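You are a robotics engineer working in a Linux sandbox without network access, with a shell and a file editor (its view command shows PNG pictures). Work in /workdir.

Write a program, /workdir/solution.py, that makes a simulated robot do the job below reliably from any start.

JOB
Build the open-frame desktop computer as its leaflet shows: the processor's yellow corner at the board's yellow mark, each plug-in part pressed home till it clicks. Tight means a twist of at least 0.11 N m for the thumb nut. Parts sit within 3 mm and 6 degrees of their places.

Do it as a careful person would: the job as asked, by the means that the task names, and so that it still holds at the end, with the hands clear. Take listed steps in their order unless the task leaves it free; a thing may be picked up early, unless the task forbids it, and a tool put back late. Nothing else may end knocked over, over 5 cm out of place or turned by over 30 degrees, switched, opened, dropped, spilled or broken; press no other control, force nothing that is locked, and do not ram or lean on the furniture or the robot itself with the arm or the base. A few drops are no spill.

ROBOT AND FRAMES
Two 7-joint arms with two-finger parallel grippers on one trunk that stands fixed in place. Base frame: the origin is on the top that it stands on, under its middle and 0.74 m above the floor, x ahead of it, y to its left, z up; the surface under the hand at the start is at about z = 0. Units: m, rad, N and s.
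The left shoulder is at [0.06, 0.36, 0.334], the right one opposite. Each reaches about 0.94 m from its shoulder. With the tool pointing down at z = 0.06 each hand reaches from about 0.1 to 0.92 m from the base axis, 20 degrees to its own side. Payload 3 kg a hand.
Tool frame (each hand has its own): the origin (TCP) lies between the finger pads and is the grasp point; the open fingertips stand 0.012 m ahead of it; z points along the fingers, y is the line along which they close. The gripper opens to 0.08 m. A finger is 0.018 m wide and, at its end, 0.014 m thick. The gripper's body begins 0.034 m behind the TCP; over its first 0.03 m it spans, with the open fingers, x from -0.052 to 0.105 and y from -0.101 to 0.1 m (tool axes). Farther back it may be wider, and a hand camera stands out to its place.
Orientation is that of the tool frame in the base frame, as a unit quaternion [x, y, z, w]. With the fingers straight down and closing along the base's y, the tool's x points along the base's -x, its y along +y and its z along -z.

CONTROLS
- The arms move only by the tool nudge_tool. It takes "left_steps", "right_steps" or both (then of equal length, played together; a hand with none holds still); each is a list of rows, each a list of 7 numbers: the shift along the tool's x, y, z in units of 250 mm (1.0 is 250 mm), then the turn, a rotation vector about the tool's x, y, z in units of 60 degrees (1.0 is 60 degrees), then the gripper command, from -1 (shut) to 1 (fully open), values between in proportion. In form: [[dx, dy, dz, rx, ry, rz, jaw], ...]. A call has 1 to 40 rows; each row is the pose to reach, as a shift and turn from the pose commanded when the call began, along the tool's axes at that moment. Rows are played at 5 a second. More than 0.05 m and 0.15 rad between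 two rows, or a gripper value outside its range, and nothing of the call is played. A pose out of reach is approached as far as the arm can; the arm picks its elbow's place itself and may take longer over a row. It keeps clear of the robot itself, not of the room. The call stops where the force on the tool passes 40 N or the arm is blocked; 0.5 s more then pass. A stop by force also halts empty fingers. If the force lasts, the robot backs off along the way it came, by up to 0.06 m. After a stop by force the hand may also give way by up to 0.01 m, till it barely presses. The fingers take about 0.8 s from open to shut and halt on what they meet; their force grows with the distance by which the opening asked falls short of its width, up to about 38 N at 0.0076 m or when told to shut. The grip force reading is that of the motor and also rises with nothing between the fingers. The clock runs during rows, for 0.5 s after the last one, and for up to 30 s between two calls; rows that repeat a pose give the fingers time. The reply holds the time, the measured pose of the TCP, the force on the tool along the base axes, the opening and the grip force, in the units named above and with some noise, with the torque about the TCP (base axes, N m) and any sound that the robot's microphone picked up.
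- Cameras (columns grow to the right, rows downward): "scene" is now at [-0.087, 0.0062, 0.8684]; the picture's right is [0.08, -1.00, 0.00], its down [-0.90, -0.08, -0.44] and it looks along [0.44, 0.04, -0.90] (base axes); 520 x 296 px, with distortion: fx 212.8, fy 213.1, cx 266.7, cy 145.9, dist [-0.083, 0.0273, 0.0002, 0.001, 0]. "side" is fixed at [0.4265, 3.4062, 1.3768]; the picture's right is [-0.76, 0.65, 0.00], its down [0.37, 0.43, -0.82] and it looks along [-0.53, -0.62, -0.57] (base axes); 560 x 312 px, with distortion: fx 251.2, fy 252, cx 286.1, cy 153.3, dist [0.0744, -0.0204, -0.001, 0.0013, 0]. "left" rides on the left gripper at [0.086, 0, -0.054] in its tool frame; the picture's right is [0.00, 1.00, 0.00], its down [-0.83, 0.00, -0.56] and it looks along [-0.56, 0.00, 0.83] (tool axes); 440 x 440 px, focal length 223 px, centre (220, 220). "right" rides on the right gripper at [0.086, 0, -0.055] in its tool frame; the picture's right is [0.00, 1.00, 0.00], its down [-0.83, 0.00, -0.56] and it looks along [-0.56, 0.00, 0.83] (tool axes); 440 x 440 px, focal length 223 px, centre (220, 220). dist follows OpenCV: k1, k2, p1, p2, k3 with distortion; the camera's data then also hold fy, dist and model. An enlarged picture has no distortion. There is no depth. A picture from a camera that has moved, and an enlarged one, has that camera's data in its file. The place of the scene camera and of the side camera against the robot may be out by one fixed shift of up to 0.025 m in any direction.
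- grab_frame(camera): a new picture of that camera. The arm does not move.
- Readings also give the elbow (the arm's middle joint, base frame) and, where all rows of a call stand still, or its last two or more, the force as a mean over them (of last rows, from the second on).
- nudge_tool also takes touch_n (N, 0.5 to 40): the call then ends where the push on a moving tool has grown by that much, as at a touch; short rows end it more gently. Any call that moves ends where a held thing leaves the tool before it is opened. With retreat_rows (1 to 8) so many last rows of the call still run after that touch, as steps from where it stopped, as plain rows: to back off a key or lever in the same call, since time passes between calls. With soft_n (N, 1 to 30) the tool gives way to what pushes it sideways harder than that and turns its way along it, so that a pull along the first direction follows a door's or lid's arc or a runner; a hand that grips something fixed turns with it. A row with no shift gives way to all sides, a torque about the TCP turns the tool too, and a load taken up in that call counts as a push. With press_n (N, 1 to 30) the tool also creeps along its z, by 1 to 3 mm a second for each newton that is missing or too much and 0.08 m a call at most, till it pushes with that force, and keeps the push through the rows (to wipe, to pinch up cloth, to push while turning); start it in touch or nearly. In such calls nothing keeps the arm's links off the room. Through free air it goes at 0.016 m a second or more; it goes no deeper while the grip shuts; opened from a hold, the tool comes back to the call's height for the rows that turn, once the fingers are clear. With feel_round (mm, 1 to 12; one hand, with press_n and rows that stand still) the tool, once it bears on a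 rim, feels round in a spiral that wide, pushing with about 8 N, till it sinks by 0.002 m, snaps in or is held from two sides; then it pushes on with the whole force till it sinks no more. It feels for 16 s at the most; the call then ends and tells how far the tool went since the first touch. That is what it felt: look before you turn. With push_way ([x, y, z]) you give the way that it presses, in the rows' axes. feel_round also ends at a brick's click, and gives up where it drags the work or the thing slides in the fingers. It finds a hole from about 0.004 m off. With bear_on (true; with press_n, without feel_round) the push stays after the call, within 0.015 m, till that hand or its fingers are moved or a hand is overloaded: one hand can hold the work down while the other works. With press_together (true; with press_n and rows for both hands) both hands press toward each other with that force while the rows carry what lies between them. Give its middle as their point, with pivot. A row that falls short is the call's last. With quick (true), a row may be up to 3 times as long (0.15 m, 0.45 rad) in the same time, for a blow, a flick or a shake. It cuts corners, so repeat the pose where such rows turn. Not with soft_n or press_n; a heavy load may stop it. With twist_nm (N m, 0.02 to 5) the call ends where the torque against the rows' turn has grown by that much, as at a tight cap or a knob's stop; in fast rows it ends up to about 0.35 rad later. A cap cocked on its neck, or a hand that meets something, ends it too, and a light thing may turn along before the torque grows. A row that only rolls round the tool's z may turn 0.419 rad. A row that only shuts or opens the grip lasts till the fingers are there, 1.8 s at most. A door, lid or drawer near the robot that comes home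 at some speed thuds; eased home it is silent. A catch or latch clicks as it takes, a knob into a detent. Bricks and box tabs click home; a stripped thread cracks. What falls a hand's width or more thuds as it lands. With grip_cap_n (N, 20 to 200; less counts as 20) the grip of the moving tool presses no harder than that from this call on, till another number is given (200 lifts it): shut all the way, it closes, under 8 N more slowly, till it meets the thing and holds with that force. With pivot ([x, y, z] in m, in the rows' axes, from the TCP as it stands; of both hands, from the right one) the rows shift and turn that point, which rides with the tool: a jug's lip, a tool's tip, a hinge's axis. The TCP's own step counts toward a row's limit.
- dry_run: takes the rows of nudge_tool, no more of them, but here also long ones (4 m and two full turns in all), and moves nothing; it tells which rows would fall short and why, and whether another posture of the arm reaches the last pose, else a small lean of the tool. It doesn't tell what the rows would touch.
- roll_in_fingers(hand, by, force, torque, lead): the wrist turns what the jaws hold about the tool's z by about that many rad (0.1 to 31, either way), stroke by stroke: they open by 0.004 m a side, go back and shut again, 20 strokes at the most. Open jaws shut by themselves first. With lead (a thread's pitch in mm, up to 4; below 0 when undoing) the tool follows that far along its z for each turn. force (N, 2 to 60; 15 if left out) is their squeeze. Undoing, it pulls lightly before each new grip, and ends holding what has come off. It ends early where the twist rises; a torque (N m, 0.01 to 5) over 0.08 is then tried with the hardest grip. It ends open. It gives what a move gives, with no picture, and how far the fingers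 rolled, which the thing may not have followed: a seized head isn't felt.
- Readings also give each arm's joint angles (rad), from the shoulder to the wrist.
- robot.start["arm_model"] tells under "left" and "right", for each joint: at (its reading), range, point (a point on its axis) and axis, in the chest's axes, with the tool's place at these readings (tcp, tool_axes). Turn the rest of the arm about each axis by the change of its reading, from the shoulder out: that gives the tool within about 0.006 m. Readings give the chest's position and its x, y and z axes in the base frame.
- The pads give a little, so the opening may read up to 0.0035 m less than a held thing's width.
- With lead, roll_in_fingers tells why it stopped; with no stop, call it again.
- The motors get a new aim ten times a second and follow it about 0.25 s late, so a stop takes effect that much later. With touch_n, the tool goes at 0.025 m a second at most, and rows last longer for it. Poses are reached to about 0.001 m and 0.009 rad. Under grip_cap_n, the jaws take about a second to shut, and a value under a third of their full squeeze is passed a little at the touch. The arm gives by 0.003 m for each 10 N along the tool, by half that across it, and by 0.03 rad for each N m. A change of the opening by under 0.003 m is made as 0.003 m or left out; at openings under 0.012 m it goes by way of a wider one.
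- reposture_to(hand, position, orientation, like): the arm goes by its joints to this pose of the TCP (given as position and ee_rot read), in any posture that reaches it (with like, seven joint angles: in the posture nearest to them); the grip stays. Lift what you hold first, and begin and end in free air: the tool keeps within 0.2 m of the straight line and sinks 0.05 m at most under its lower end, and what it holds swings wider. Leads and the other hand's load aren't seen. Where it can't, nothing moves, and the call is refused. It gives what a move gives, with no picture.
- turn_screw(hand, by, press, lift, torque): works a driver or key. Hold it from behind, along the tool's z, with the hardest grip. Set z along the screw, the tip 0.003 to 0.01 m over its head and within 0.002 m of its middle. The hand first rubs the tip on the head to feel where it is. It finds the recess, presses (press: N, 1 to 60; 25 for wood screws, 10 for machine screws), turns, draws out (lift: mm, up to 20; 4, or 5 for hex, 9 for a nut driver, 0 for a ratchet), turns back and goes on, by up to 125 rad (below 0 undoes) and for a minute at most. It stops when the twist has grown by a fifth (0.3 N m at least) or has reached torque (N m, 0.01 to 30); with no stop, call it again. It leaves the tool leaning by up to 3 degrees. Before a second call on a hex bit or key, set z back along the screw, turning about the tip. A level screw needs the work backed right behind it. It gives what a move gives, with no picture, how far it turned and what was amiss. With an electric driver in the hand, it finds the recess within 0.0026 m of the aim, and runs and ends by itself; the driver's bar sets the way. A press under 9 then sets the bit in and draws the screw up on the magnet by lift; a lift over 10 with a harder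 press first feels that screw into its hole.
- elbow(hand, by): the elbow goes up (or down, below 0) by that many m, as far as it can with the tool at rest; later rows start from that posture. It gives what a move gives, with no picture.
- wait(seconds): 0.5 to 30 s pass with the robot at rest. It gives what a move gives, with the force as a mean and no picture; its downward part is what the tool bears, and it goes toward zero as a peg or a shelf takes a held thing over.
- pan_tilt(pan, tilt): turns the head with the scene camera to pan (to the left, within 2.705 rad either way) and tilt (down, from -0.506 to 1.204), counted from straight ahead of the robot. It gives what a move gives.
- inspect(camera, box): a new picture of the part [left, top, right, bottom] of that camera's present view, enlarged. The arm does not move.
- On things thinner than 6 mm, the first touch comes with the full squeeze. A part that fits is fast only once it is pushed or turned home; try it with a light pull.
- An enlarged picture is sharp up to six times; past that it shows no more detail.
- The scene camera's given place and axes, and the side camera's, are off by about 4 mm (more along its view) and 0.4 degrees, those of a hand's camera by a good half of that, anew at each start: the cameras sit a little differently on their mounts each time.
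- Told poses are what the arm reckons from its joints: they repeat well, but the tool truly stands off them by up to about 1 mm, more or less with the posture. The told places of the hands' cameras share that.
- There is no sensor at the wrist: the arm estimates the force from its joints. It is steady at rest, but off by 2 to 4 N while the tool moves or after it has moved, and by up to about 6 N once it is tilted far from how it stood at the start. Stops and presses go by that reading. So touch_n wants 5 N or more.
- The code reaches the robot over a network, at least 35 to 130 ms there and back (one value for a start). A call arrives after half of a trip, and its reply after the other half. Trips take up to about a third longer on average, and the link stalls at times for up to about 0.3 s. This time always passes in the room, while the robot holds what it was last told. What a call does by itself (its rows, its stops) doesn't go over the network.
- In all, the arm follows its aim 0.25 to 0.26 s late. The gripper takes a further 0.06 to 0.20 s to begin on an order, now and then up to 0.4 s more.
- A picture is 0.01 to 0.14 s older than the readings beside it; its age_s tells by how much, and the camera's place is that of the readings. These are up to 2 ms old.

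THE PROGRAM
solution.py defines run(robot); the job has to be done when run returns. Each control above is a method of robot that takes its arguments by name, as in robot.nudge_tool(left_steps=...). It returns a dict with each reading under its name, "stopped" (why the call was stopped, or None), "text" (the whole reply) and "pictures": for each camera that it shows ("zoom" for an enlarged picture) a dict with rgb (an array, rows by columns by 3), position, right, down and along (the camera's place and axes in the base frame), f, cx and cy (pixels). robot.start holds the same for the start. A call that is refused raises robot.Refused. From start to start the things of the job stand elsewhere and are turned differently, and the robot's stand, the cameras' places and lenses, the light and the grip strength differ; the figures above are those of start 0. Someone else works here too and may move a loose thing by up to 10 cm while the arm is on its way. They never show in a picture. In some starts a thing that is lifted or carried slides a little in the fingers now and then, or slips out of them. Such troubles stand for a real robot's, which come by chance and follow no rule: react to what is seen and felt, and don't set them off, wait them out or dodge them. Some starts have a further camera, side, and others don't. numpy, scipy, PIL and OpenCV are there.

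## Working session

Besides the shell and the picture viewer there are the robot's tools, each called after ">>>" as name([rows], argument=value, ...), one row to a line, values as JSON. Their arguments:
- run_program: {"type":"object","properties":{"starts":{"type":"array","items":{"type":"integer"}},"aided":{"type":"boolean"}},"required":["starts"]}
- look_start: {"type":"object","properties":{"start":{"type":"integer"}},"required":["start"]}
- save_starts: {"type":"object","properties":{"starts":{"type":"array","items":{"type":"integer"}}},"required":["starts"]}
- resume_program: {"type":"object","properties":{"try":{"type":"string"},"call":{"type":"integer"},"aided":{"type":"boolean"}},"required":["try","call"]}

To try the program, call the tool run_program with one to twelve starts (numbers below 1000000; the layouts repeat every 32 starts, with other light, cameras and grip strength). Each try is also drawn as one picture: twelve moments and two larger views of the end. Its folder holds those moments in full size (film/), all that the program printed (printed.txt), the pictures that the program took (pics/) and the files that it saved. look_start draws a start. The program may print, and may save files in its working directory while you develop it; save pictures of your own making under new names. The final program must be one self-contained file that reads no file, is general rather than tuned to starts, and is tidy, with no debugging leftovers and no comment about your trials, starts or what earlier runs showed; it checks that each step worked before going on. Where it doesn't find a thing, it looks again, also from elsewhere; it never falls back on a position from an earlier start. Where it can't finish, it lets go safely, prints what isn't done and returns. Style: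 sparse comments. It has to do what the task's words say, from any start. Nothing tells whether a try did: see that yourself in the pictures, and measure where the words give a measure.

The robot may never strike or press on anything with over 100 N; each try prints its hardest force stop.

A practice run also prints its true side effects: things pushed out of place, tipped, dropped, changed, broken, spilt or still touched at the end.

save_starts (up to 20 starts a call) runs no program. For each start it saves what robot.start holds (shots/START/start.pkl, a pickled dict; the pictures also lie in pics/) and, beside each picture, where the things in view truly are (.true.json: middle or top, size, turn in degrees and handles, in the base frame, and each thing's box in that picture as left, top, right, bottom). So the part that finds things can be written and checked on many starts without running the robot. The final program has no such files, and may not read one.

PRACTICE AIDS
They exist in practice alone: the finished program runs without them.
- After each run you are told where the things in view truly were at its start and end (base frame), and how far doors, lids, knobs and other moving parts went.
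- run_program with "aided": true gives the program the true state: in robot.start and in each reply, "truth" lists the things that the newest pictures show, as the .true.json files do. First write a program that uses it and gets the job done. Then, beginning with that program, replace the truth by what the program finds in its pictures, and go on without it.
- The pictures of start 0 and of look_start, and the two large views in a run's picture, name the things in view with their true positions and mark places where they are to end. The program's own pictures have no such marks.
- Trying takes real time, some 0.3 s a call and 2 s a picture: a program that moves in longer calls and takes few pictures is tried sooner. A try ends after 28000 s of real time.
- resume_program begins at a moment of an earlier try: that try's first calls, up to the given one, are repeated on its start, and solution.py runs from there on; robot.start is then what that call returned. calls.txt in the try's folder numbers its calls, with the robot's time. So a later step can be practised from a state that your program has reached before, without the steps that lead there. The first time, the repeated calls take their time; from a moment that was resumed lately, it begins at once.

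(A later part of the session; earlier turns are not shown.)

```bash
cd /workdir; cat dev/p5_bench.py dev/p6_grip.py dev/p7_job.py
```

```text
# ---------------------------------------------------------------- what is where

LOOSE = {CARD: 1, FAN: 1, DRIVE: 1, PAD: 1, PROCESSOR: 1, SINK: 1, BUTTON: 1, NUT: 4, SPACER: 4}


class Thing:
    """A part at a pose; it rides with the thing or arm that it is `on`."""

    def __init__(self, part, T, on=None):
        self.part, self.local, self.on = part, T, on
        self.fitted, self.refused = False, []

    @property
    def T(self):
        return self.local if self.on is None else self.on.T @ self.local

    @property
    def middle(self):
        return apply(self.T, self.part.shape.middle)

    @property
    def points(self):
        return apply(self.T, self.part.shape.points)

    def put(self, T, on):
        self.local, self.on = T if on is None else inv(on.T) @ T, on


def turned(T, about, **angles):
    return pose(*about, **angles) @ pose(*-np.asarray(about)) @ T


class Bench:
    def __init__(self, robot):
        self.robot, self.things, self.room = robot, [], []
        self.arms = [Arm(robot, side, self) for side in ('left', 'right')]
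        self.arms[0].other, self.arms[1].other = self.arms[::-1]
        self.bounds = np.array([(-120.0, -760.0), (760.0, 760.0)])
        self.frame = self.board = self.holder = None

    def add(self, part, T, on=None):
        self.things.append(Thing(part, T, on))
        return self.things[-1]

    def standing(self, *but):
        return [(thing.part.shape, thing.T) for thing in self.things if thing not in but and not isinstance(thing.on, Arm)]

    def boxes(self):
        return [(T @ pose(*shape.middle), shape.half) for shape, T in self.standing() if shape not in (LEAFLET.shape, FOOTING.shape)]

    def dress(self, views, *but):
        """Tells the views what stands in them, leaving out what is to be looked for."""
        for view in views:
            view.others = self.standing(*but, *view.moving) + [pair for key, pair in view.moving.items() if key not in but]
        return views

    def use(self, arm):
        arm.other.park()

    # ---- the first look round

    def head_view(self, frame):
        picture = self.robot.inspect(camera='scene', box=frame)['pictures']['zoom']
        return View(picture, camera_pose(picture))

    def overview(self):
        """The head camera gives the walls and the three big things."""
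        self.room = [(pose(1200, 0, 0), np.array([560, 2000, 2000])), (pose(0, -1020, 0), np.array([2000, 500, 2000]))]
        for arm in self.arms:
            arm.park()
        self.add(FOOTING, pose())
        for pan, tilt in (0, 1.05), (0.12, 0.95), (-0.12, 1.15):
            self.robot.pan_tilt(pan=pan, tilt=tilt)
            near, wide = self.head_view([105, 70, 415, 246]), self.head_view([40, 0, 480, 250])
            found = {part: self.big_thing(part, near) for part in (FRAME, BOARD, STOCKED)}
            leaflet = search(LEAFLET.shape, [pose(540, 0, 0, rz=-90)], [wide], grid((160, 260, 0), 6),
                             (8, 8, 15, 0.5, 0.5, 1), 'any', 6)
            log('overview', [(p.name, round(s, 2), show(T)) for p, (s, T) in found.items()], leaflet.score, show(leaflet.T))  #dbg
            if min(score for score, _ in found.values()) > 0.35 and leaflet.score > 0.45:
                break
        else:
            raise Trouble('the frame, the board, the card holder or the leaflet was not found')
        wide.others = [(LEAFLET.shape, leaflet.T)]
        mat = search(MAT.shape, [shifted(leaflet.T, 180)], [wide], grid((60, 60, 0), 6), (8, 8, 15, 0.1, 0.1, 0.5), 'any', 6)
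        self.frame, self.board = self.add(FRAME, found[FRAME][1]), self.add(BOARD, found[BOARD][1])
        self.holder = self.add(HOLDER, found[STOCKED][1])
        for part, T in IN_HOLDER:
            self.add(part, T, self.holder)
        self.leaflet = self.add(LEAFLET, pose(*leaflet.T[:2, 3], rz=-90))
        self.mat = pose(*mat.T[:2, 3])
        self.furnish()

    def big_thing(self, part, view):
        sight = Sight(view)
        T = TopView(sight, 5, self.bounds).matches(part, pose(), 1)[0][1]
        T[2, 3] = BOARD_ON_STAND if part is BOARD else 0
        fits = [refine(part.shape, T @ pose(rz=turn), [view], (8, 8, 0.1, 0.1, 0.1, 3), 'table', reach=(6, 4, 3, 2))
                for turn in (0, 90, 180, 270)]
        return max(((fit.score + 0.5 * sight.painted(part.shape, fit.T)[0], fit.T) for fit in fits), key=lambda pair: pair[0])

    def furnish(self):
        """The walls stand behind the leaflet and along the mat's right edge; the bench's far left is taken."""
        foot, y = self.leaflet.T[0, 3], self.mat[1, 3]
        self.room = [(pose(foot + 675, 0, 0), np.array([500, 2000, 2000])), (pose(0, y - 1122, 0), np.array([2000, 500, 2000])),
                     (pose(0, y + 1120, 0), np.array([2000, 500, 200])),
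                     (pose(*self.leaflet.T[:2, 3], ry=27) @ pose(60, 0, 148), np.array([62, 212, 152]))]
        self.bounds = np.array([(-60, y - 630), (foot + 180, y + 610)])

    def calibrate(self, arm):
        """Finds where the hand's camera truly sits, from views of the board taken with the hand turned."""
        self.use(arm)
        board, shots = self.board, []
        for yaw, lean, x, z in ((0, 34, 40, 250), (0, 0, 0, 80), (80, 0, 0, 80), (-80, 0, 0, 80), (0, 34, 40, 90),
                                (45, 10, 0, 110), (-45, 10, 0, 110), (0, 20, 20, 170)):
            if len(shots) == 5:
                break
            if not arm.go(hand_down(*board.T[:3, 3], yaw, 0) @ pose(-x, 0, -z, ry=lean)):
                continue
            views = self.dress([arm.frame_on(board.points, 0 if shots else 45)], board)
            fit = search(BOARD.shape, [board.T], views, grid((9, 9, 0) if shots else (36, 36, 0), 3), (9, 9, 9, 2, 2, 3), 'any', 3)
            log('calibration view', yaw, lean, round(fit.score, 2), show(fit.T))  #dbg
            if fit.score > 0.4:
                shots.append((arm.T, inv(arm.T @ arm.fix) @ fit.T))
                if len(shots) == 1 and not any(a.calibrated for a in self.arms):
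                    self.shift_all(*(fit.T[:2, 3] - board.T[:2, 3]))
                board.put(pose(*fit.T[:2, 3], board.T[2, 3], rz=yaw_of(fit.T)), board.on)
        if len(shots) < 3:
            return

        def errors(v):
            fix, truth = MOUNT @ twist(v[:6]) @ inv(MOUNT), board.T @ twist(v[6:])
            return np.r_[v / (3, 3, 3, 0.4, 0.4, 0.4, 5, 5, 0.4, 0.05, 0.05, 2),
                         np.ravel([untwist(inv(truth) @ tool @ fix @ seen) / np.array([0.3, 0.3, 0.4, 0.3, 0.3, 0.15]) for tool, seen in shots])]
        v = least_squares(errors, np.zeros(12), loss='soft_l1', f_scale=1.5).x
        log('calibration', arm.side, v, np.abs(errors(v)[12:].reshape(-1, 6) * np.array([0.3, 0.3, 0.4, 0.3, 0.3, 0.15])).max(0))  #dbg
        arm.fix, arm.calibrated = MOUNT @ twist(v[:6]) @ inv(MOUNT), True
        board.put(board.T @ twist(v[6:]), board.on)

    def shift_all(self, x, y):
        for thing in self.frame, self.holder, self.leaflet:
            thing.put(shifted(thing.T, x, y), None)
        self.mat = shifted(self.mat, x, y)
        self.furnish()

    def sweep(self, phase=0):
        """Pictures from above that cover the bench."""
        (x0, y0), (x1, y1) = self.bounds
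        views = []
        for arm in self.arms:
            self.use(arm)
            side = np.sign(arm.home[1, 3])
            rows = [y for y in np.linspace(y0 + 150, y1 - 150, 5 + phase % 2) if (y * side > 0) == True]
            for k, y in enumerate(sorted(rows, key=abs)):
                for x in np.linspace(x0 + 170, x1 - 230, 2 + phase % 2)[::1 if k % 2 else -1]:
                    for pull in 0.4, 0.6, 0.8:
                        eye = np.r_[(1 - pull) * np.array([x, y]) + pull * np.array([340, 250 * side]), 470 - 40 * (phase % 3)]
                        if arm.go(hand_looking(eye, (x, y, 0), 25 * (phase % 3 and (-1) ** phase))):
                            views.append(arm.look(2.0))
                            break
        return views

    def survey(self):
        views = self.sweep()
        for thing, shape in (self.frame, FRAME.shape), (self.holder, STOCKED.shape):
            self.dress(views, thing, *(t for t in self.things if t.on is thing))
            fit = search(shape, [thing.T], views, grid((15, 15, 0), 3), (5, 5, 0.1, 0.05, 0.05, 2), 'table', 3)
            log('survey', thing.part.name, round(fit.score, 2), show(fit.T), show(thing.T))  #dbg
            thing.put(fit.T, None)
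        self.gather(views, LOOSE)

    def gather(self, views, wanted, fallen=False, least=0.6, shunned=()):
        """Adds the loose parts that the views show, the big ones first."""
        tops = [TopView(Sight(view), 2, self.bounds) for view in self.dress(views)]
        added = []
        for part, count in wanted.items():
            rests = part.rests + part.fallen * fallen
            leads = [lead for top in tops for lead in spot(top, part, rests, 4 if part.turns else 8, 65 if fallen else 16)]
            for score, T in sorted(leads, key=lambda lead: -lead[0]):
                middle = apply(T, part.shape.middle)
                if (score > least and sum(thing.part is part for thing in added) < count and not self.taken(part, middle)
                        and all(norm(middle - place) > 8 for place in shunned)):
                    added.append(self.add(part, T))
                    log('found', part.name, round(score, 2), show(T))  #dbg
        return added

    def taken(self, part, middle):
        for thing in self.things:
            if thing.part.body is not None and thing.part is not BOARD or thing.part is PAD and part is not PROCESSOR:
                above = apply(inv(thing.T), (*middle[:2], thing.middle[2]))
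                if not isinstance(thing.on, Arm) and (np.abs(above - thing.part.shape.middle) < thing.part.shape.half + 3).all():
                    return True
        return False


# ---------------------------------------------------------------- choosing a grip

class Seat:
    """Where a part belongs on its `base`. It meets the base `mouth` above there, and stands by itself from `stands` down."""

    def __init__(self, part, base, T, mouth, stands=0.0, push=0.0):
        self.part, self.base, self.local, self.mouth, self.stands, self.push = part, base, T, mouth, stands, push

    @property
    def T(self):
        return self.base.T @ self.local


class Grip:
    """The tool's pose in the part's frame; the fingertips reach `depth` past the face that they come from."""

    def __init__(self, T, width, depth, cost):
        self.T, self.width, self.depth, self.cost = T, width, depth, cost


def grips(part, way, tilts=(0,)):
    """Grips that come along `way`, one of the part's axes."""
    body, found = part.body, []
    size, middle, down = body[:, 1] - body[:, 0], body.mean(1), np.abs(way).argmax()
    for across, sign in itertools.product({0, 1, 2} - {down}, (1, -1)):
        if size[across] > 68 or (down == 2 and part.turns != 1 and sign < 0) or (down == 2 and part.turns in (0, 4) and across == 0):
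            continue
        T = np.eye(4)
        T[:3, 1], T[:3, 2] = sign * np.eye(3)[across], way
        T[:3, 0] = np.cross(T[:3, 1], T[:3, 2])
        length = size[3 - down - across]
        depths = sorted({min(d, size[down] - 0.3) for d in (3.3, 4.5, 6, 8, 11, 14, 18, 22)})
        offsets = [0] if down == 2 and not part.turns else np.linspace(-1, 1, 9 if length > 45 else 5) * max(length / 2 - 9, 2 if down == 2 else 12)
        for depth, offset, tilt in itertools.product(depths, offsets, tilts):
            G = T.copy()
            G[:3, 3] = middle + way * (depth - size[down] / 2) + offset * T[:3, 0]
            overlap = min(18, length, length / 2 + 9 - abs(offset))
            cost = 7 / depth + 3 * (1 - overlap / min(18, length)) + abs(offset) / 25 + abs(tilt) / 12 + size[across] / 100
            found.append(Grip(G @ pose(ry=tilt) @ pose(z=-12), size[across], depth, cost))
    return sorted(found, key=lambda grip: grip.cost)


def equals(part, T):
    """The poses that leave the part looking as it does at T."""
    return [T @ pose(rz=turn) for turn in np.arange(0, 360, 360 / (part.turns or 24))]


def room_for(tool, opening, things):
    hand = hand_shape(round(2 * opening) / 2)
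    return min(clearance(hand, tool, things), 0.8 + apply(tool, hand.points)[:, 2].min())


def tightness(room):
    return np.inf if room < 0.3 else 1.5 / (room + 0.3)


class Planner:
    def __init__(self, bench, thing):
        self.bench, self.thing, self.efforts = bench, thing, {}
        self.things = bench.standing(thing)

    def effort(self, arm, T):
        key = arm, tuple(np.round(T[:3, 3] / 30)), tuple(np.round(T[:3, :3].ravel() * 3))
        if key not in self.efforts:
            space = Space(arm.chain, self.bench.room, [], ())
            self.efforts[key] = 0.4 * arm.posture(T, space, False, abs(T[2, 2]) < 0.8)[0]
        return self.efforts[key]

    def taking(self, tool, grip):
        """The cost of taking the thing with the tool there, and how far to open for it."""
        if any(gap(tool, T)[0] < 3 and gap(tool, T)[1] < 10 for T in self.thing.refused):
            return np.inf, None
        options = []
        for extra in 16, 10, 6:
            opening = max(12, min(80, grip.width + extra))
            room = room_for(tool, opening, self.things)
            options.append((tightness(room) + 4 / extra, opening))
            if room > 3:
                break
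        return min(options)

    def setting(self, tool, grip, seat):
        """The cost of setting the thing down with the tool there, and how far above its seat to let go."""
        options = [(np.inf, 0.0)]
        for rise in np.unique(np.linspace(0, seat.stands, 3)):
            above = shifted(tool, z=rise)
            room = min(room_for(above, opening, self.things) for opening in (grip.width, max(12, grip.width + 4)))
            options.append((tightness(room) + (0.7 + rise / 3 if rise else 0), rise))
            if room > 2:
                break
        return min(options)

    def easiest(self, arm, options):
        """Of (cost, extra, tool) options, the best once the arm's effort is counted."""
        best = np.inf, None, None
        for cost, extra, tool in sorted(options, key=lambda option: option[0] + awkward(option[2])):
            if cost + awkward(tool) >= best[0]:
                break
            best = min(best, (cost + awkward(tool) + self.effort(arm, tool), extra, tool), key=lambda option: option[0])
        return best

    def direct(self, seat, arms):
        """One hand takes the thing from above and sets it in: (cost, arm, grip, opening, tool at the thing)."""
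        part, best = self.thing.part, (np.inf,)
        for grip in grips(part, np.array([0, 0, -1.0])):
            if grip.cost + 0.5 >= best[0]:
                break
            ends = [(*self.setting(T @ grip.T, grip, seat), T @ grip.T) for T in equals(part, seat.T)]
            if grip.cost + min(end[0] for end in ends) >= best[0]:
                continue
            starts = [(*self.taking(T @ grip.T, grip), T @ grip.T) for T in equals(part, self.thing.T)]
            for arm in arms:
                start, end = self.easiest(arm, starts), self.easiest(arm, ends)
                if grip.cost + start[0] + end[0] < best[0]:
                    best = grip.cost + start[0] + end[0], arm, grip, *start[1:]
        return best


def awkward(tool):
    return 0.1 * (1 + tool[0, 0])


# ---------------------------------------------------------------- the job

def world_axes(part, T):
    return pose(*apply(T, part.shape.middle))


class Job:
    def __init__(self, robot):
        self.robot, self.bench = robot, Bench(robot)

    def hover(self, arm, tool, height, points, margin):
        """Brings the tool `height` short of its pose, with a picture from aside and one from there."""
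        bench = self.bench
        bench.use(arm)
        space = arm.space()
        q = arm.posture(tool, space, False)[1]
        if q is None:
            return None
        near, options = tool @ pose(z=-height), []
        for k, (x, y) in enumerate([(-60, 0), (-35, 40), (-35, -40), (0, 50), (0, -50), (45, 0), (0, 0)]):
            free, above, angles = arm.lifted(near @ pose(x, y), q, space, 30)
            options.append((min(free, 15) - k / 2, above, angles))
            if free > 14:
                break
        _, above, q = max(options, key=lambda option: option[0])
        if not arm.go(above, q):
            return None
        views = [arm.frame_on(points, margin)]
        over = shifted(near, z=above[2, 3] - near[2, 3])
        if not (arm.move(over) and arm.move(near, touch_n=8)):
            arm.move(over)
            return None
        return views + [arm.frame_on(points, margin)]

    def locate(self, thing, views):
        """Corrects the pose of a part that lies about or stands in the holder."""
        part, T = thing.part, thing.T
        self.bench.dress(views, thing)
        spin = 0 if part.turns == 0 and abs(T[2, 2]) > 0.9 else 4
        guesses = [turned(T, thing.middle, rz=k * spin) for k in ((0, -1, 1) if spin else (0,))]
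        fit = search(part.shape, guesses, views, grid((7.5, 7.5, 0), 1.5), (3, 3, 1.5, 0.3, 0.3, spin), 'table', 1.5, world_axes(part, T))
        log('locate', part.name, fit.score, show(fit.T), 'moved', untwist(inv(T) @ fit.T))  #dbg
        for k, v in enumerate(views): draw(v, [(part.shape, fit.T)], '%03d_loc%d' % (self.robot.n, k))  #dbg
        if fit.score > 0.4:
            thing.put(fit.T, thing.on)
        return fit.score > 0.4

    def regard(self, arm):
        """Corrects the pose of the held part."""
        thing = arm.held
        views = self.bench.dress([arm.frame_on(thing.points, 6)], thing)
        fit = refine(thing.part.shape, thing.T, views, (0.4, 0.5, 0.3, 0.5, 1, 0.5), 'any', arm.T)
        free = refine(thing.part.shape, fit.T, views, (5, 1, 5, 1, 5, 1), 'any', arm.T)
        log('regard', thing.part.name, fit.score, untwist(inv(arm.T) @ fit.T @ inv(thing.local)), free.score, untwist(inv(arm.T) @ free.T @ inv(thing.local)))  #dbg
        draw(views[0], [(thing.part.shape, fit.T)], '%03d_held' % self.robot.n)  #dbg
        thing.put(fit.T, arm)
        return fit.score > 0.35

    def take(self, thing, seat):
        for _ in range(5):
            plan = Planner(self.bench, thing).direct(seat, [arm for arm in self.bench.arms if arm.calibrated])
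            if not np.isfinite(plan[0]):
                raise Trouble(f'no grip on the {thing.part.name}')
            cost, arm, grip, opening, tool = plan
            log('plan', thing.part.name, cost, arm.side, 'grip', show(grip.T), 'depth', grip.depth, 'open', opening, show(tool))  #dbg
            thing.put(tool @ inv(grip.T), thing.on)
            arm.open_to(max(opening, 50))
            views = self.hover(arm, tool, grip.depth + 18, thing.points, 12)
            if views is None or not self.locate(thing, views):
                continue
            tool = thing.T @ grip.T
            arm.open_to(opening)
            arm.move(tool @ pose(z=-grip.depth - 18))
            if not arm.move(tool, touch_n=7):
                log('touched', untwist(inv(tool) @ arm.T))  #dbg
            log('at grip', untwist(inv(tool) @ arm.T))  #dbg
            arm.open_to(0)
            log('width', arm.width, 'for', grip.width, untwist(inv(tool) @ arm.T))  #dbg
            thing.put(thing.T, arm)
            thing.local[1, 3] = inv(grip.T)[1, 3]
            arm.move(arm.aim @ pose(z=-25), step=10)
            arm.rise()
            self.regard(arm)
            return arm

    def align(self, arm, seat):
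        thing, base = arm.held, seat.base
        planner = Planner(self.bench, thing)
        grip = Grip(inv(thing.local), arm.width + 1, 0, 0)
        ends = [(*planner.setting(T @ grip.T, grip, seat), T @ grip.T) for T in equals(thing.part, seat.T)]
        _, rise, tool = planner.easiest(arm, ends)
        seat.local = inv(base.T) @ tool @ thing.local
        points = apply(seat.T, thing.part.shape.points)
        views = self.hover(arm, tool, seat.mouth + 18, points, 45)
        self.bench.dress(views, base)
        fit = search(base.part.shape, [base.T], views, grid((6, 6, 0), 1.5), (3, 3, 1, 0.1, 0.1, 1), 'table', 1.5, pose(*seat.T[:3, 3]))
        log('base', fit.score, untwist(inv(seat.T) @ fit.T @ seat.local))  #dbg
        for k, v in enumerate(views): draw(v, [(base.part.shape, fit.T)], '%03d_base%d' % (self.robot.n, k))  #dbg
        base.put(fit.T, base.on)
        self.regard(arm)
        return rise

    def tool_at(self, arm, seat, rise):
        return shifted(seat.T, z=rise) @ inv(arm.held.local)

    def offset(self, arm, seat):
        return untwist(inv(seat.T) @ arm.held.T)

    def let_go(self, arm, seat):
        thing = arm.held
        arm.open_to(max(12, arm.width + 6))
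        thing.put(seat.T, seat.base)
        thing.fitted = True
        arm.move(arm.aim @ pose(z=-45), step=12)
        arm.rise()
```

```bash
cd /workdir; cat dev/dev.py dev/m1.py dev/m2.py dev/off.py sh.py mont.py; cat t4.py
```

```text
import pickle, time, traceback, json, base64
np.set_printoptions(suppress=True, precision=2, linewidth=200)
LOG = open('log.txt', 'w')
PARTS = {k: v for k, v in globals().items() if isinstance(v, Part)}
def log(*a):
    print(*[round(float(x), 2) if isinstance(x, (float, np.floating)) else x for x in a], file=LOG, flush=True)
def show(T):
    return np.round(np.r_[T[:3, 3], Rotation.from_matrix(T[:3, :3]).as_euler('xyz', degrees=True)], 2).tolist()
class Spy:
    def __init__(s, robot):
        s.r = robot; s.start = robot.start; s.Refused = robot.Refused; s.n = 0; s.full = open('full.txt', 'w'); s.t = 0; s.t0 = time.time()
    def __getattr__(s, name):
        def f(**kw):
            s.n += 1
            brief = {k: (np.round(v[-1], 3).tolist(), len(v)) if k.endswith('_steps') else v for k, v in kw.items()}
            try: r = getattr(s.r, name)(**kw)
            except s.Refused as e:
                log('#%d' % s.n, name, 'REFUSED', e); print('#%d' % s.n, name, brief, 'REFUSED', e, file=s.full, flush=True); raise
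            print('#%d' % s.n, name, brief, '\n' + r['text'], file=s.full, flush=True)
            s.t = r.get('t', s.t)
            if name == 'inspect': pass
            else:
                extra = [l for l in r['text'].split('\n') if l and not l.startswith(('t:', 'left_', 'right_', 'chest', 'head pan', 'left joints allow', 'right joints allow'))]
                side = kw.get('hand') or ('left' if 'left_steps' in kw else 'right')
                opts = {k: v for k, v in kw.items() if not k.endswith('_steps') and k not in ('hand', 'position', 'orientation', 'like')}
                if (extra or set(opts) - {'touch_n'} or r['stopped']) and side + '_position' in r:
                    log('#%d' % s.n, name, opts, 'z %.1f F' % (1000 * r[side + '_position'][2]), r[side + '_contact_force'], 'M', r[side + '_moment'], 'w %.1f' % (1000 * r[side + '_grip_width']), ' | '.join(extra).replace('the force on the tool changed by as much as was asked', 'TOUCH').replace("; the commanded pose now lies on the row's line, as far along as the tool got", ' (on line)'))
            return r
        return f
def checkpoint(job, label):
    import io, sys, types
    def plain(o, memo):
        if isinstance(o, Spy): return ('@', 'robot')
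        if isinstance(o, Part): return ('@', [k for k, v in PARTS.items() if v is o][0])
        if type(o).__name__ in ('Thing', 'Arm', 'Bench', 'Job', 'Chain', 'Seat', 'Grip'):
            if id(o) not in memo:
                memo[id(o)] = None; memo[id(o)] = (type(o).__name__, {k: plain(v, memo) for k, v in o.__dict__.items()})
            return ('#', id(o))
        if isinstance(o, list): return [plain(x, memo) for x in o]
        if isinstance(o, tuple): return ('()', [plain(x, memo) for x in o])
        if isinstance(o, dict): return ('{}', [(plain(k, memo), plain(v, memo)) for k, v in o.items()])
        if isinstance(o, View): return None
        return o
    memo = {}; root = plain(job, memo)
    pickle.dump((job.robot.n, root, memo), open('ck_%s.pk' % label, 'wb'))
    log('== checkpoint', label, 'call', job.robot.n, 't', job.robot.t, 'real %.0f' % (time.time() - job.robot.t0))
def restore(data, robot):
    n, root, memo = pickle.loads(data); made = {k: object.__new__(globals()[c]) for k, (c, _) in memo.items()}
    def back(o):
        if isinstance(o, list): return [back(x) for x in o]
        if isinstance(o, tuple):
            t, v = o
            return (robot if v == 'robot' else PARTS[v]) if t == '@' else made[v] if t == '#' else tuple(back(x) for x in v) if t == '()' else {back(a): back(b) for a, b in v}
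        return o
    for k, (c, d) in memo.items(): made[k].__dict__.update({a: back(b) for a, b in d.items()})
    robot.n = n
    return back(root)
def dump(tag, robot, views, shape, T0, T):
    names = {id(p.shape): k for k, p in PARTS.items()}
    def name(sh): return names.get(id(sh)) or [(s.points, s.paint) for s in sh.solids]
    pickle.dump(dict(shape=name(shape), T0=T0, T=T, views=[dict(rgb=v.rgb, f=v.f, c=v.c, T=v.T, others=[(name(s), X) for s, X in v.others]) for v in views]), open('%03d_%s.pk' % (robot.n, tag), 'wb'))
def run(robot):
    robot=Spy(robot)
    try:
        job=Job(robot); b=job.bench
        b.overview(); b.calibrate(b.arms[0]); b.survey()
        checkpoint(job,'survey')
        def simple(thing,seat):
            arm=job.take(thing,seat); job.align(arm,seat)
            arm.move(job.tool_at(arm,seat,seat.mouth+18)); arm.move(job.tool_at(arm,seat,seat.mouth+2),step=8); log('offset',job.offset(arm,seat))
            arm.move(job.tool_at(arm,seat,-4),touch_n=7); log('offset',job.offset(arm,seat))
            job.let_go(arm,seat)
        for (x,y),t in zip(STUDS,[t for t in b.things if t.part is SPACER]):
            simple(t,Seat(SPACER,b.frame,pose(x,y,10),28))
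        checkpoint(job,'spacers')
        simple(b.board,Seat(BOARD,b.frame,pose(0,0,27),14))
        b.frame.put(b.frame.T,None); T=b.board.T; b.board.put(T,None); b.frame.put(b.frame.T,b.board)
        checkpoint(job,'board')
        b.calibrate(b.arms[1])
        checkpoint(job,'right')
    except Exception: log(traceback.format_exc()); print('EXC')
def run(robot):
    robot=Spy(robot)
    try:
        job=Job(robot); b=job.bench
        b.room=[(pose(1200,0,0),np.array([560,2000,2000]))]
        for A in b.arms:
            A.park()
            for w,z in((50,2.2),(12,4.5)):
                A.open_to(w); A.open_to(w); log('width',A.width); A.look(z,apply(A.T,(9,0,3)))
    except Exception: log(traceback.format_exc()); print('EXC')
import json,glob,os,sys,numpy as np,cv2
from scipy.spatial.transform import Rotation as Rot
def load(f):
    j=json.load(open(f[:-4]+'.json')); j['rgb']=cv2.imread(f)[:,:,::-1].copy(); j['file']=f
    for k in('position','right','down','along'): j[k]=np.array(j[k])
    return j
def camRT(c):
    M=np.c_[c['right'],c['down'],c['along']]; U,_,V=np.linalg.svd(M); return U@V,c['position']
def session(d):
    f=sorted(glob.glob(d+'/pics/*_zoom.png')); tags=[l.split()[1:4] for l in open(d+'/printed.txt') if l.startswith('VIEW')]
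    S={}
    for a,t in zip(f,tags): 
        c=load(a); c['tag']=t; S.setdefault(t[0],[]).append(c)
    return S
def sheet(ims,out,cols,scale=1):
    ims=[cv2.resize(i,None,fx=scale,fy=scale,interpolation=cv2.INTER_CUBIC if scale>1 else cv2.INTER_AREA) if scale!=1 else i for i in ims]
    h=max(i.shape[0] for i in ims);w=max(i.shape[1] for i in ims);r=(len(ims)+cols-1)//cols
    M=np.zeros((r*h,cols*w,3),np.uint8)
    for k,i in enumerate(ims): M[k//cols*h:k//cols*h+i.shape[0],k%cols*w:k%cols*w+i.shape[1]]=i if i.ndim==3 else i[...,None]
    cv2.imwrite(out,M[:,:,::-1])
def gam(im,g=.6):
    x=im/255.; x=x/max(np.percentile(x,99.5),.2); return (np.clip(x,0,1)**g*255).astype(np.uint8)
for _f in ('p0_base','p1_fit','p2_parts','p2_find','dbg'):
    if os.path.exists(f'/workdir/dev/{_f}.py'): exec(open(f'/workdir/dev/{_f}.py').read())
np.set_printoptions(suppress=True,precision=3,linewidth=170)
def camT(c):
    T=np.eye(4); T[:3,:3],p=camRT(c); T[:3,3]=p*1000; return T
def ortho(view,T,x0,x1,y0,y1,res=.15,gridmm=10,g=.6):
    xs=np.arange(x0,x1,res); ys=np.arange(y1,y0,-res); X,Y=np.meshgrid(xs,ys)
    uv=view.project(apply(T,np.stack([X,Y,0*X],-1))).astype(np.float32)
    im=cv2.remap(gam(view.rgb,g),uv,None,cv2.INTER_CUBIC)
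    if gridmm:
        ov=im.copy()
        for x in np.arange(np.ceil(x0/gridmm)*gridmm,x1,gridmm):
            u=int(round((x-x0)/res)); cv2.line(ov,(u,0),(u,im.shape[0]),(0,255,255),1); cv2.putText(im,'%d'%x,(u+2,12),0,.4,(255,255,0),1)
        for y in np.arange(np.ceil(y0/gridmm)*gridmm,y1,gridmm):
            v=int(round((y1-y)/res)); cv2.line(ov,(0,v),(im.shape[1],v),(0,255,255),1); cv2.putText(im,'%d'%y,(2,v-2),0,.4,(255,255,0),1)
        im=cv2.addWeighted(im,.75,ov,.25,0)
    return im
def bind(shape):
    """per sample: solid, vertex a, vertex b, t"""
    out=[]
    for s in shape.samples:
        so=shape.solids[int(s[14])]; best=None
        for a,b,n1,n2 in so.edges:
            if np.allclose(n1,s[6:9]) and np.allclose(n2,s[9:12]):
                t=(s[:3]-a)@(b-a)/((b-a)@(b-a))
                if -1e-6<=t<=1+1e-6 and norm(a+t*(b-a)-s[:3])<1e-5: best=(a,b,t);break
        a,b,t=best
        out.append((int(s[14]),norm(so.points-a,axis=1).argmin(),norm(so.points-b,axis=1).argmin(),t))
    return out
def bundle(build,par,pics,T,C=None,sigC=(1e-4,)*6,sigT=(3,3,3,1,1,2),sigD=(.4,.4,.4,.08,.08,.08),ground='table',reach=(1.5,1.5,1,1,.7,.7,.5,.5,.4,.4),sigP=2.,fixed=(),D=None,step=1.5,others=None):
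    """T: part pose; C: camera correction; D: per-view deviation"""
    C=np.eye(4) if C is None else C; par=dict(par); names=[k for k in par if k not in fixed]; par0=dict(par)
    views=[View(c,c['T'] if 'T' in c else camT(c),c.get('others',())) for c in pics]; told=[v.T for v in views]
    D=np.zeros((len(pics),6)) if D is None else D.copy(); totC=np.zeros(6); totT=np.zeros(6); n=len(names)
    for span in reach:
        sh=Shape(build(par),step)
        off=np.cumsum([0]+[len(s.points) for s in sh.solids])
        ia=np.zeros(len(sh.samples),int); ib=ia.copy(); tt=np.zeros(len(ia))
        for i,so in enumerate(sh.solids):
            m=np.flatnonzero(sh.samples[:,14]==i)
            if not len(m): continue
            A=np.array([e[0] for e in so.edges]);B=np.array([e[1] for e in so.edges]); P=sh.samples[m,:3]
            t=np.clip(((P[:,None]-A)*(B-A)).sum(-1)/np.maximum(((B-A)**2).sum(-1),1e-12),0,1); d=norm(A+t[...,None]*(B-A)-P[:,None],axis=-1); e=d.argmin(1)
            tt[m]=t[np.arange(len(m)),e]
            ia[m]=off[i]+norm(so.points[None]-A[e][:,None],axis=-1).argmin(1); ib[m]=off[i]+norm(so.points[None]-B[e][:,None],axis=-1).argmin(1)
        dV=[(np.vstack([s.points for s in build({**par,k:par[k]+.01})])-sh.points)/.01 for k in names]
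        sh.samples=np.c_[sh.samples,np.arange(len(ia))]
        Js=[];R=[]
        for i,v in enumerate(views):
            v.T=told[i]@C@twist(D[i])
            o=Outline(sh,T,v,ground,most=3000)
            if len(o.uv)<4: continue
            px=max(2.,span*np.median(o.scale)); st=max(1.,round(px/6)); offs,found=peaks(o,int(np.ceil(px/st)),st)
            J=np.zeros((len(offs),n+12+6*len(views))); ids=o.samples[:,15].astype(int)
            for k in range(n):
                d=dV[k][ia[ids]]*(1-tt[ids,None])+dV[k][ib[ids]]*tt[ids,None]
                if d.any(): J[:,k]=((v.project(apply(T,o.points+.01*d))-o.uv)*o.across).sum(1)/.01
            J[:,n:n+6]=o.slopes(T,T); Jc=-o.slopes(T,v.T); J[:,n+6:n+12]=Jc; J[:,n+12+6*i:n+18+6*i]=Jc
            Js.append(J);R.append(np.c_[offs,found,o.weight,np.full(len(offs),px)])
        J=np.vstack(Js);offs,found,wt,px=np.vstack(R).T
        sig=np.maximum(np.r_[[sigP]*n,sigT,sigC,np.tile(sigD,len(views))],1e-4); tot=np.r_[[par[k]-par0[k] for k in names],totT,totC,D.ravel()]
        x=np.zeros(J.shape[1])
        for width in(1,.6,.4,.3):
            w=wt*found/(1+((offs-J@x)/(width*px))**2)**2/(.5*px)**2
            H=J.T*w@J+np.diag(sig**-2.); x=np.linalg.solve(H,J.T*w@offs-tot/sig**2)
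        for k,nm in enumerate(names): par[nm]+=x[k]
        T=T@twist(x[n:n+6]); totT+=x[n:n+6]; C=C@twist(x[n+6:n+12]); totC+=x[n+6:n+12]; D+=x[n+12:].reshape(-1,6)
    sd=np.sqrt(np.diag(np.linalg.inv(H)))
    print(' '.join('%s=%.2f%s'%(k,par[k],'?' if sd[i]>.15 else '') for i,k in enumerate(names)))
    print('T',show(T),'C',np.round(untwist(C),2),'score %.2f'%((wt*found*np.exp(-((offs-J@x)/(.6*px))**2)).sum()/wt.sum()))
    for i,v in enumerate(views): v.T=told[i]@C@twist(D[i])
    return par,T,C,D,views,Shape(build(par),step)
class P_(dict):
    __getattr__=dict.__getitem__
def slotp(name,x,y,a,b,h): return {name+'x':x,name+'y':y,name+'a':a,name+'b':b,name+'h':h}
def slotb(p,n,paint,z0=0,**k): return box(p[n+'x']-p[n+'a'],p[n+'x']+p[n+'a'],p[n+'y']-p[n+'b'],p[n+'y']+p[n+'b'],z0,p[n+'h'],paint,**k)
def survey(s):
    d=(glob.glob(f'/workdir/runs/00[89]_start{s}')+glob.glob(f'/workdir/runs/*_start{s}'))[0]
    f=sorted(glob.glob(d+'/pics/*_zoom.png')); T={}
    for l in json.load(open(d+'/truth.json')):
        for t in (l or []): T[(t['name'],tuple(t['centre']))]=t
    return [load(a) for a in f],list(T.values()),d
def pics(run):
    return {int(os.path.basename(f)[:3]):load(f) for f in sorted(glob.glob(f'/workdir/runs/{run}/pics/*_zoom.png'))}
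import pickle
def case(f):
    d=pickle.load(open(f,'rb')); sh=lambda n: globals()[n].shape if isinstance(n,str) else Shape([Solid(p,c,weight=0) for p,c in n])
    vs=[View(dict(rgb=v['rgb'],f=v['f'],cx=v['c'][0]+.5,cy=v['c'][1]+.5),v['T'],[(sh(n),X) for n,X in v['others']]) for v in d['views']]
    return sh(d['shape']),d['T0'],d['T'],vs,d['shape']
MOUNT = pose(86.0, 0, -54.5) @ pose(ry=-34.1) @ pose(rz=90)
def replay(run):
    """call number -> picture dict with corrected pose T and tool pose"""
    import re,ast
    P=list(pics(run).values()); out={}; tool={}; fix={}; k=0
    for l in open(f'/workdir/runs/{run}/log.txt'):
        m=re.match(r'calibration (left|right) \[(.*?)\]',l)
        if m: fix[m[1]]=MOUNT@twist(np.array(m[2].split(),float)[:6])@inv(MOUNT)
    for l in open(f'/workdir/runs/{run}/full.txt'):
        m=re.match(r'(left|right)_(position|ee_rot): (\[.*\])',l)
        if m:
            T=tool.setdefault(m[1],np.eye(4)); v=np.array(ast.literal_eval(m[3]))
            if m[2]=='position': T[:3,3]=1000*v
            else: T[:3,:3]=Rot.from_quat(v).as_matrix()
        m=re.match(r"#(\d+) inspect \{'camera': '(\w+)'",l)
        if m:
            c=P[k]; k+=1; c['T']=camT(c)
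            if m[2] in tool: c['tool']=t=tool[m[2]].copy(); c['T']=t@fix.get(m[2],np.eye(4))@inv(t)@c['T']
            out[int(m[1])]=c
    return out
"""sh.py RUN pattern... : overlays of dumped fits -> v/a.png"""
import sys; sys.path.insert(0,'dev')
from off import *
ims=[]
for pat in sys.argv[2:]:
    for f in sorted(glob.glob(f'runs/{sys.argv[1]}/{pat}*.pk')):
        sh,T0,T,vs,n=case(f)
        for v in vs:
            im=overlay(v,[(sh,T)],1.0).copy(); cv2.putText(im,os.path.basename(f)[:-3],(2,14),0,.5,(255,255,0),1); ims.append(im)
sheet(ims,'v/a.png',min(4,len(ims)),.9 if len(ims)>6 else 1)
import sys
from PIL import Image, ImageDraw
def mont(files,out,cols=2,scale=1.0,label=True):
    ims=[Image.open(f).convert('RGB') for f in files]
    if scale!=1: ims=[i.resize((int(i.width*scale),int(i.height*scale)),Image.LANCZOS) for i in ims]
    w=max(i.width for i in ims);h=max(i.height for i in ims)
    rows=(len(ims)+cols-1)//cols
    M=Image.new('RGB',(w*cols,h*rows))
    for k,i in enumerate(ims):
        if label: ImageDraw.Draw(i).text((2,2),'/'.join(files[k].split('/')[-3:]).replace('pics/','').replace('.png',''),fill=(255,255,0))
        M.paste(i,((k%cols)*w,(k//cols)*h))
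    M.save(out)
if __name__=='__main__':
    mont(sys.argv[4:],sys.argv[1],int(sys.argv[2]),float(sys.argv[3]))
import sys; sys.path.insert(0,'dev')
from off import *
cams=[]
for s in range(6):
    R=list(replay(f'013_start{s}').values()); W=[float(l.split()[1]) for l in open(f'runs/013_start{s}/log.txt') if l.startswith('width')]
    for k in(0,2): cams.append([(View(c,inv(c['tool'])@c['T']),w) for c,w in zip(R[k:k+2],W[k:k+2])])
def segs(p,w):
    o1,o2,xb,zb=p; out=[]
    for s in(-1,1):
        h=w/2
        out+=[np.linspace((8.6,s*(h+2.5),12),(8.6,s*(h+8),12),8),np.linspace((8.6,s*(h+o1),10),(8.6,s*(h+o2),-3),12)]
        if w>30: out+=[np.linspace((xb,s*(h+2.5),zb),(xb,s*(h+7),zb),6)]
    return out
F=lambda v: MOUNT@twist(v)@inv(MOUNT)
p=np.array([9.6,10,-8.6,-5.]); V=np.zeros((12,6))
def measure(view,S,reach):
    uv=view.project(S); a=unit(uv[-1]-uv[0])@np.array([[0,1.],[-1,0]]); mid=view.project(S.mean(0)*(0,1,0)+(4,-np.sign(S[0,1])*0,3))
    k=np.arange(-reach,reach+.1,.25); t=view.sample(uv[:,None]+k[:,None]*a,.7)[...,0]; g=np.abs(t[:,4:]-t[:,:-4]); m=g.mean(0); j=m.argmax()
    lo=max(0,j-10); jj=lo+g[:,lo:j+11].argmax(1)
    return uv+k[2:-2][jj][:,None]*a,a
for it,reach in enumerate((4.,1.5,.8,.5)):
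    data=[]
    for c,cam in enumerate(cams):
        if it==0:
            v0,w=cam[0]; G=grid((5,5,5),.5); sc=0
            for S in segs(p,w):
                uv=v0.project(S[:,None]+G); a=unit(uv[-1]-uv[0])@np.array([[0,1.],[-1,0]]); sc=sc+np.minimum(np.abs(v0.sample(uv+1.5*a,1.2)-v0.sample(uv-1.5*a,1.2))[...,0],.5).sum(0)
            V[c,:3]=-G[sc.argmax()]@MOUNT[:3,:3]; reach=1.
        for view,w in cam:
            for k,S in enumerate(segs(p,w)):
                Sx=apply(inv(F(V[c])),S)
                if view.inside(view.project(Sx),8).all(): data.append((c,view,w,k,*measure(view,Sx,reach*view.f/100)))
    def res(x):
        p=x[:4]; V=x[4:].reshape(-1,6)
        return np.concatenate([((view.project(apply(inv(F(V[c])),segs(p,w)[k]))-uv)@a)/view.f*100/.06 for c,view,w,k,uv,a in data]+[(V/(9,9,9,.3,.3,.3)).ravel(),[(p[2]+8.6)/.05]])
    x=least_squares(res,np.r_[p,V.ravel()],loss='soft_l1').x; p=x[:4]; V=x[4:].reshape(-1,6); print(p,np.median(np.abs(res(x)))*.06,len(data))
print(V.round(2)); print(V.mean(0),V.std(0))
ims=[]
for c in(0,3,7,8):
  for view,w in cams[c]:
    im=gam(view.rgb).copy()
    for S in segs(p,w):
        for u in view.project(apply(inv(F(V[c])),S)): cv2.circle(im,tuple(np.round(u*16).astype(int)),16,(255,0,255),-1,cv2.LINE_AA,4)
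    ims.append(im[100:400])
sheet(ims,'v/a.png',4,.95)
```

```bash
cd /workdir; ls runs; ls runs/011_start0 | head -50; ls v | head -80; python3 mont.py v/a.png 2 1 runs/013_start0/pics/*_zoom.png; head -c 2500 runs/011_start0/log.txt
```

```text
002_start0
003_start0
004_start0
005_start0
006_start0
007_start0
008_start0
008_start1
008_start2
008_start3
008_start4
008_start5
008_start6
008_start7
009_start10
009_start11
009_start12
009_start13
009_start14
009_start15
009_start8
009_start9
010_start0
011_start0
012_start0
013_start0
013_start1
013_start2
013_start3
013_start4
013_start5
059_loc0.jpg
059_loc1.jpg
066_held.jpg
072_base0.jpg
072_base1.jpg
073_held.jpg
086_loc0.jpg
086_loc1.jpg
093_held.jpg
100_base0.jpg
100_base1.jpg
101_held.jpg
115_loc0.jpg
115_loc1.jpg
121_held.jpg
128_base0.jpg
128_base1.jpg
129_held.jpg
141_loc0.jpg
141_loc1.jpg
148_held.jpg
154_base0.jpg
154_base1.jpg
155_held.jpg
167_loc0.jpg
167_loc1.jpg
173_held.jpg
179_base0.jpg
179_base1.jpg
180_held.jpg
calls.txt
ck_board.pk
ck_right.pk
ck_spacers.pk
ck_survey.pk
film
film.png
full.txt
log.txt
pics
printed.txt
solution.py
CR.pk
CR2.pk
a.png
b.png
board.pk
board2.pk
c.png
coarse.pk
det0.pk
det8.pk
#4 pan_tilt {'pan': 0, 'tilt': 1.05} z 480.3 F [0.7, 1.8, 0.2] M [-0.21, 0.07, 0.05] w 79.9 
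#5 picture scene
#6 picture scene
overview [('frame', np.float64(1.09), [357.82, 71.34, -0.01, -0.05, 0.0, -91.6]), ('main board', np.float64(0.48), [350.63, 321.96, 23.0, -0.0, -0.0, -92.91]), ('card holder', np.float64(1.14), [357.39, -187.12, -0.0, -0.01, -0.01, -90.45])] 0.73 [588.77, 80.63, -10.12, -0.4, -0.11, -90.16]
#8 picture left
calibration view 0 34 0.65 [347.94, 331.23, 24.36, 0.1, -0.33, -91.84]
#11 reposture_to REFUSED it found no way there; nothing moved
#13 reposture_to REFUSED it found no way there; nothing moved
#15 reposture_to REFUSED it found no way there; nothing moved
go failed left [347.94, 331.23, 103.0, 180.0, 0.0, 180.0] False
#20 picture left
calibration view 80 0 0.57 [343.31, 330.46, 25.7, 0.16, 0.23, -91.89]
#22 picture left
calibration view -80 0 0.57 [347.91, 329.38, 26.32, 0.15, -0.32, -91.76]
#26 picture left
calibration view 0 34 0.57 [347.87, 331.55, 24.99, -0.07, -0.04, -91.72]
#29 picture left
calibration view 45 10 0.58 [345.22, 331.23, 25.68, 0.0, 0.4, -91.71]
calibration left [-2.4  -1.73  2.    0.11  0.1  -0.13  1.81  0.51 -0.02  0.    0.    0.07] [0.42 0.36 0.6  0.17 0.35 0.09]
#32 picture left
#34 picture left
#36 picture left
#38 picture left
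#40 picture left
#42 picture left
#45 picture right
#47 picture right
#49 picture right
#51 picture right
survey frame 0.6 [363.02, 76.62, 0.06, -0.02, -0.0, -91.78] [355.12, 80.61, -0.01, -0.05, 0.0, -91.6]
survey card holder 0.47 [359.96, -182.62, 0.21, 0.03, 0.08, -90.35] [354.7, -177.85, -0.0, -0.01, -0.01, -90.45]
found graphics card 0.83 [122.38, -165.64, 21.05, 90.42, -0.36, 88.64]
found fan 0.9 [534.23, -66.89, -0.34, 1.44, 0.55, -0.37]
found drive 1.09 [516.24, -190.23, -1.87, -2.49, -0.18, 106.21]
found processor block 1.17 [532.02, 168.22, -7.69, -1.37, -0.01, 90.26]
found processor 1.12 [529.65, 296.63, -0.05, -0.28, 0.02, 91.95]
found heat sink 0.93 [543.0, 81.19, -1.16, -0.79, 0.01, 89.36]
found power button 0.81 [291.68, -296.75, 16.69, 89.92, -0.98, -108.6]
found thumb nut 1.15 [330.91, 216.84, 1.14, -0.49, 0.35, -0.0]
found thumb nut 1.15 [342.59, 470.76, -2.95, 0.55, 1.26, 0.01]
found thumb nut 1.13 [586.88, 469.42, -3.51, 0.29, -0.16, -0.0]
found thumb nut 1.11 [395.43, 427.56, 1.43, 0.17, -0.48, -0.0]
found spacer 1.18 [514.43, 215.03, -1.62, 0.92, -0.55, -0.0]
found spacer 1.15 [186.4, 144.96, -1.19, -1.27, -0.29, 0.0]
found spacer 1.14 [185.2, 209.94, -0.28, 
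```

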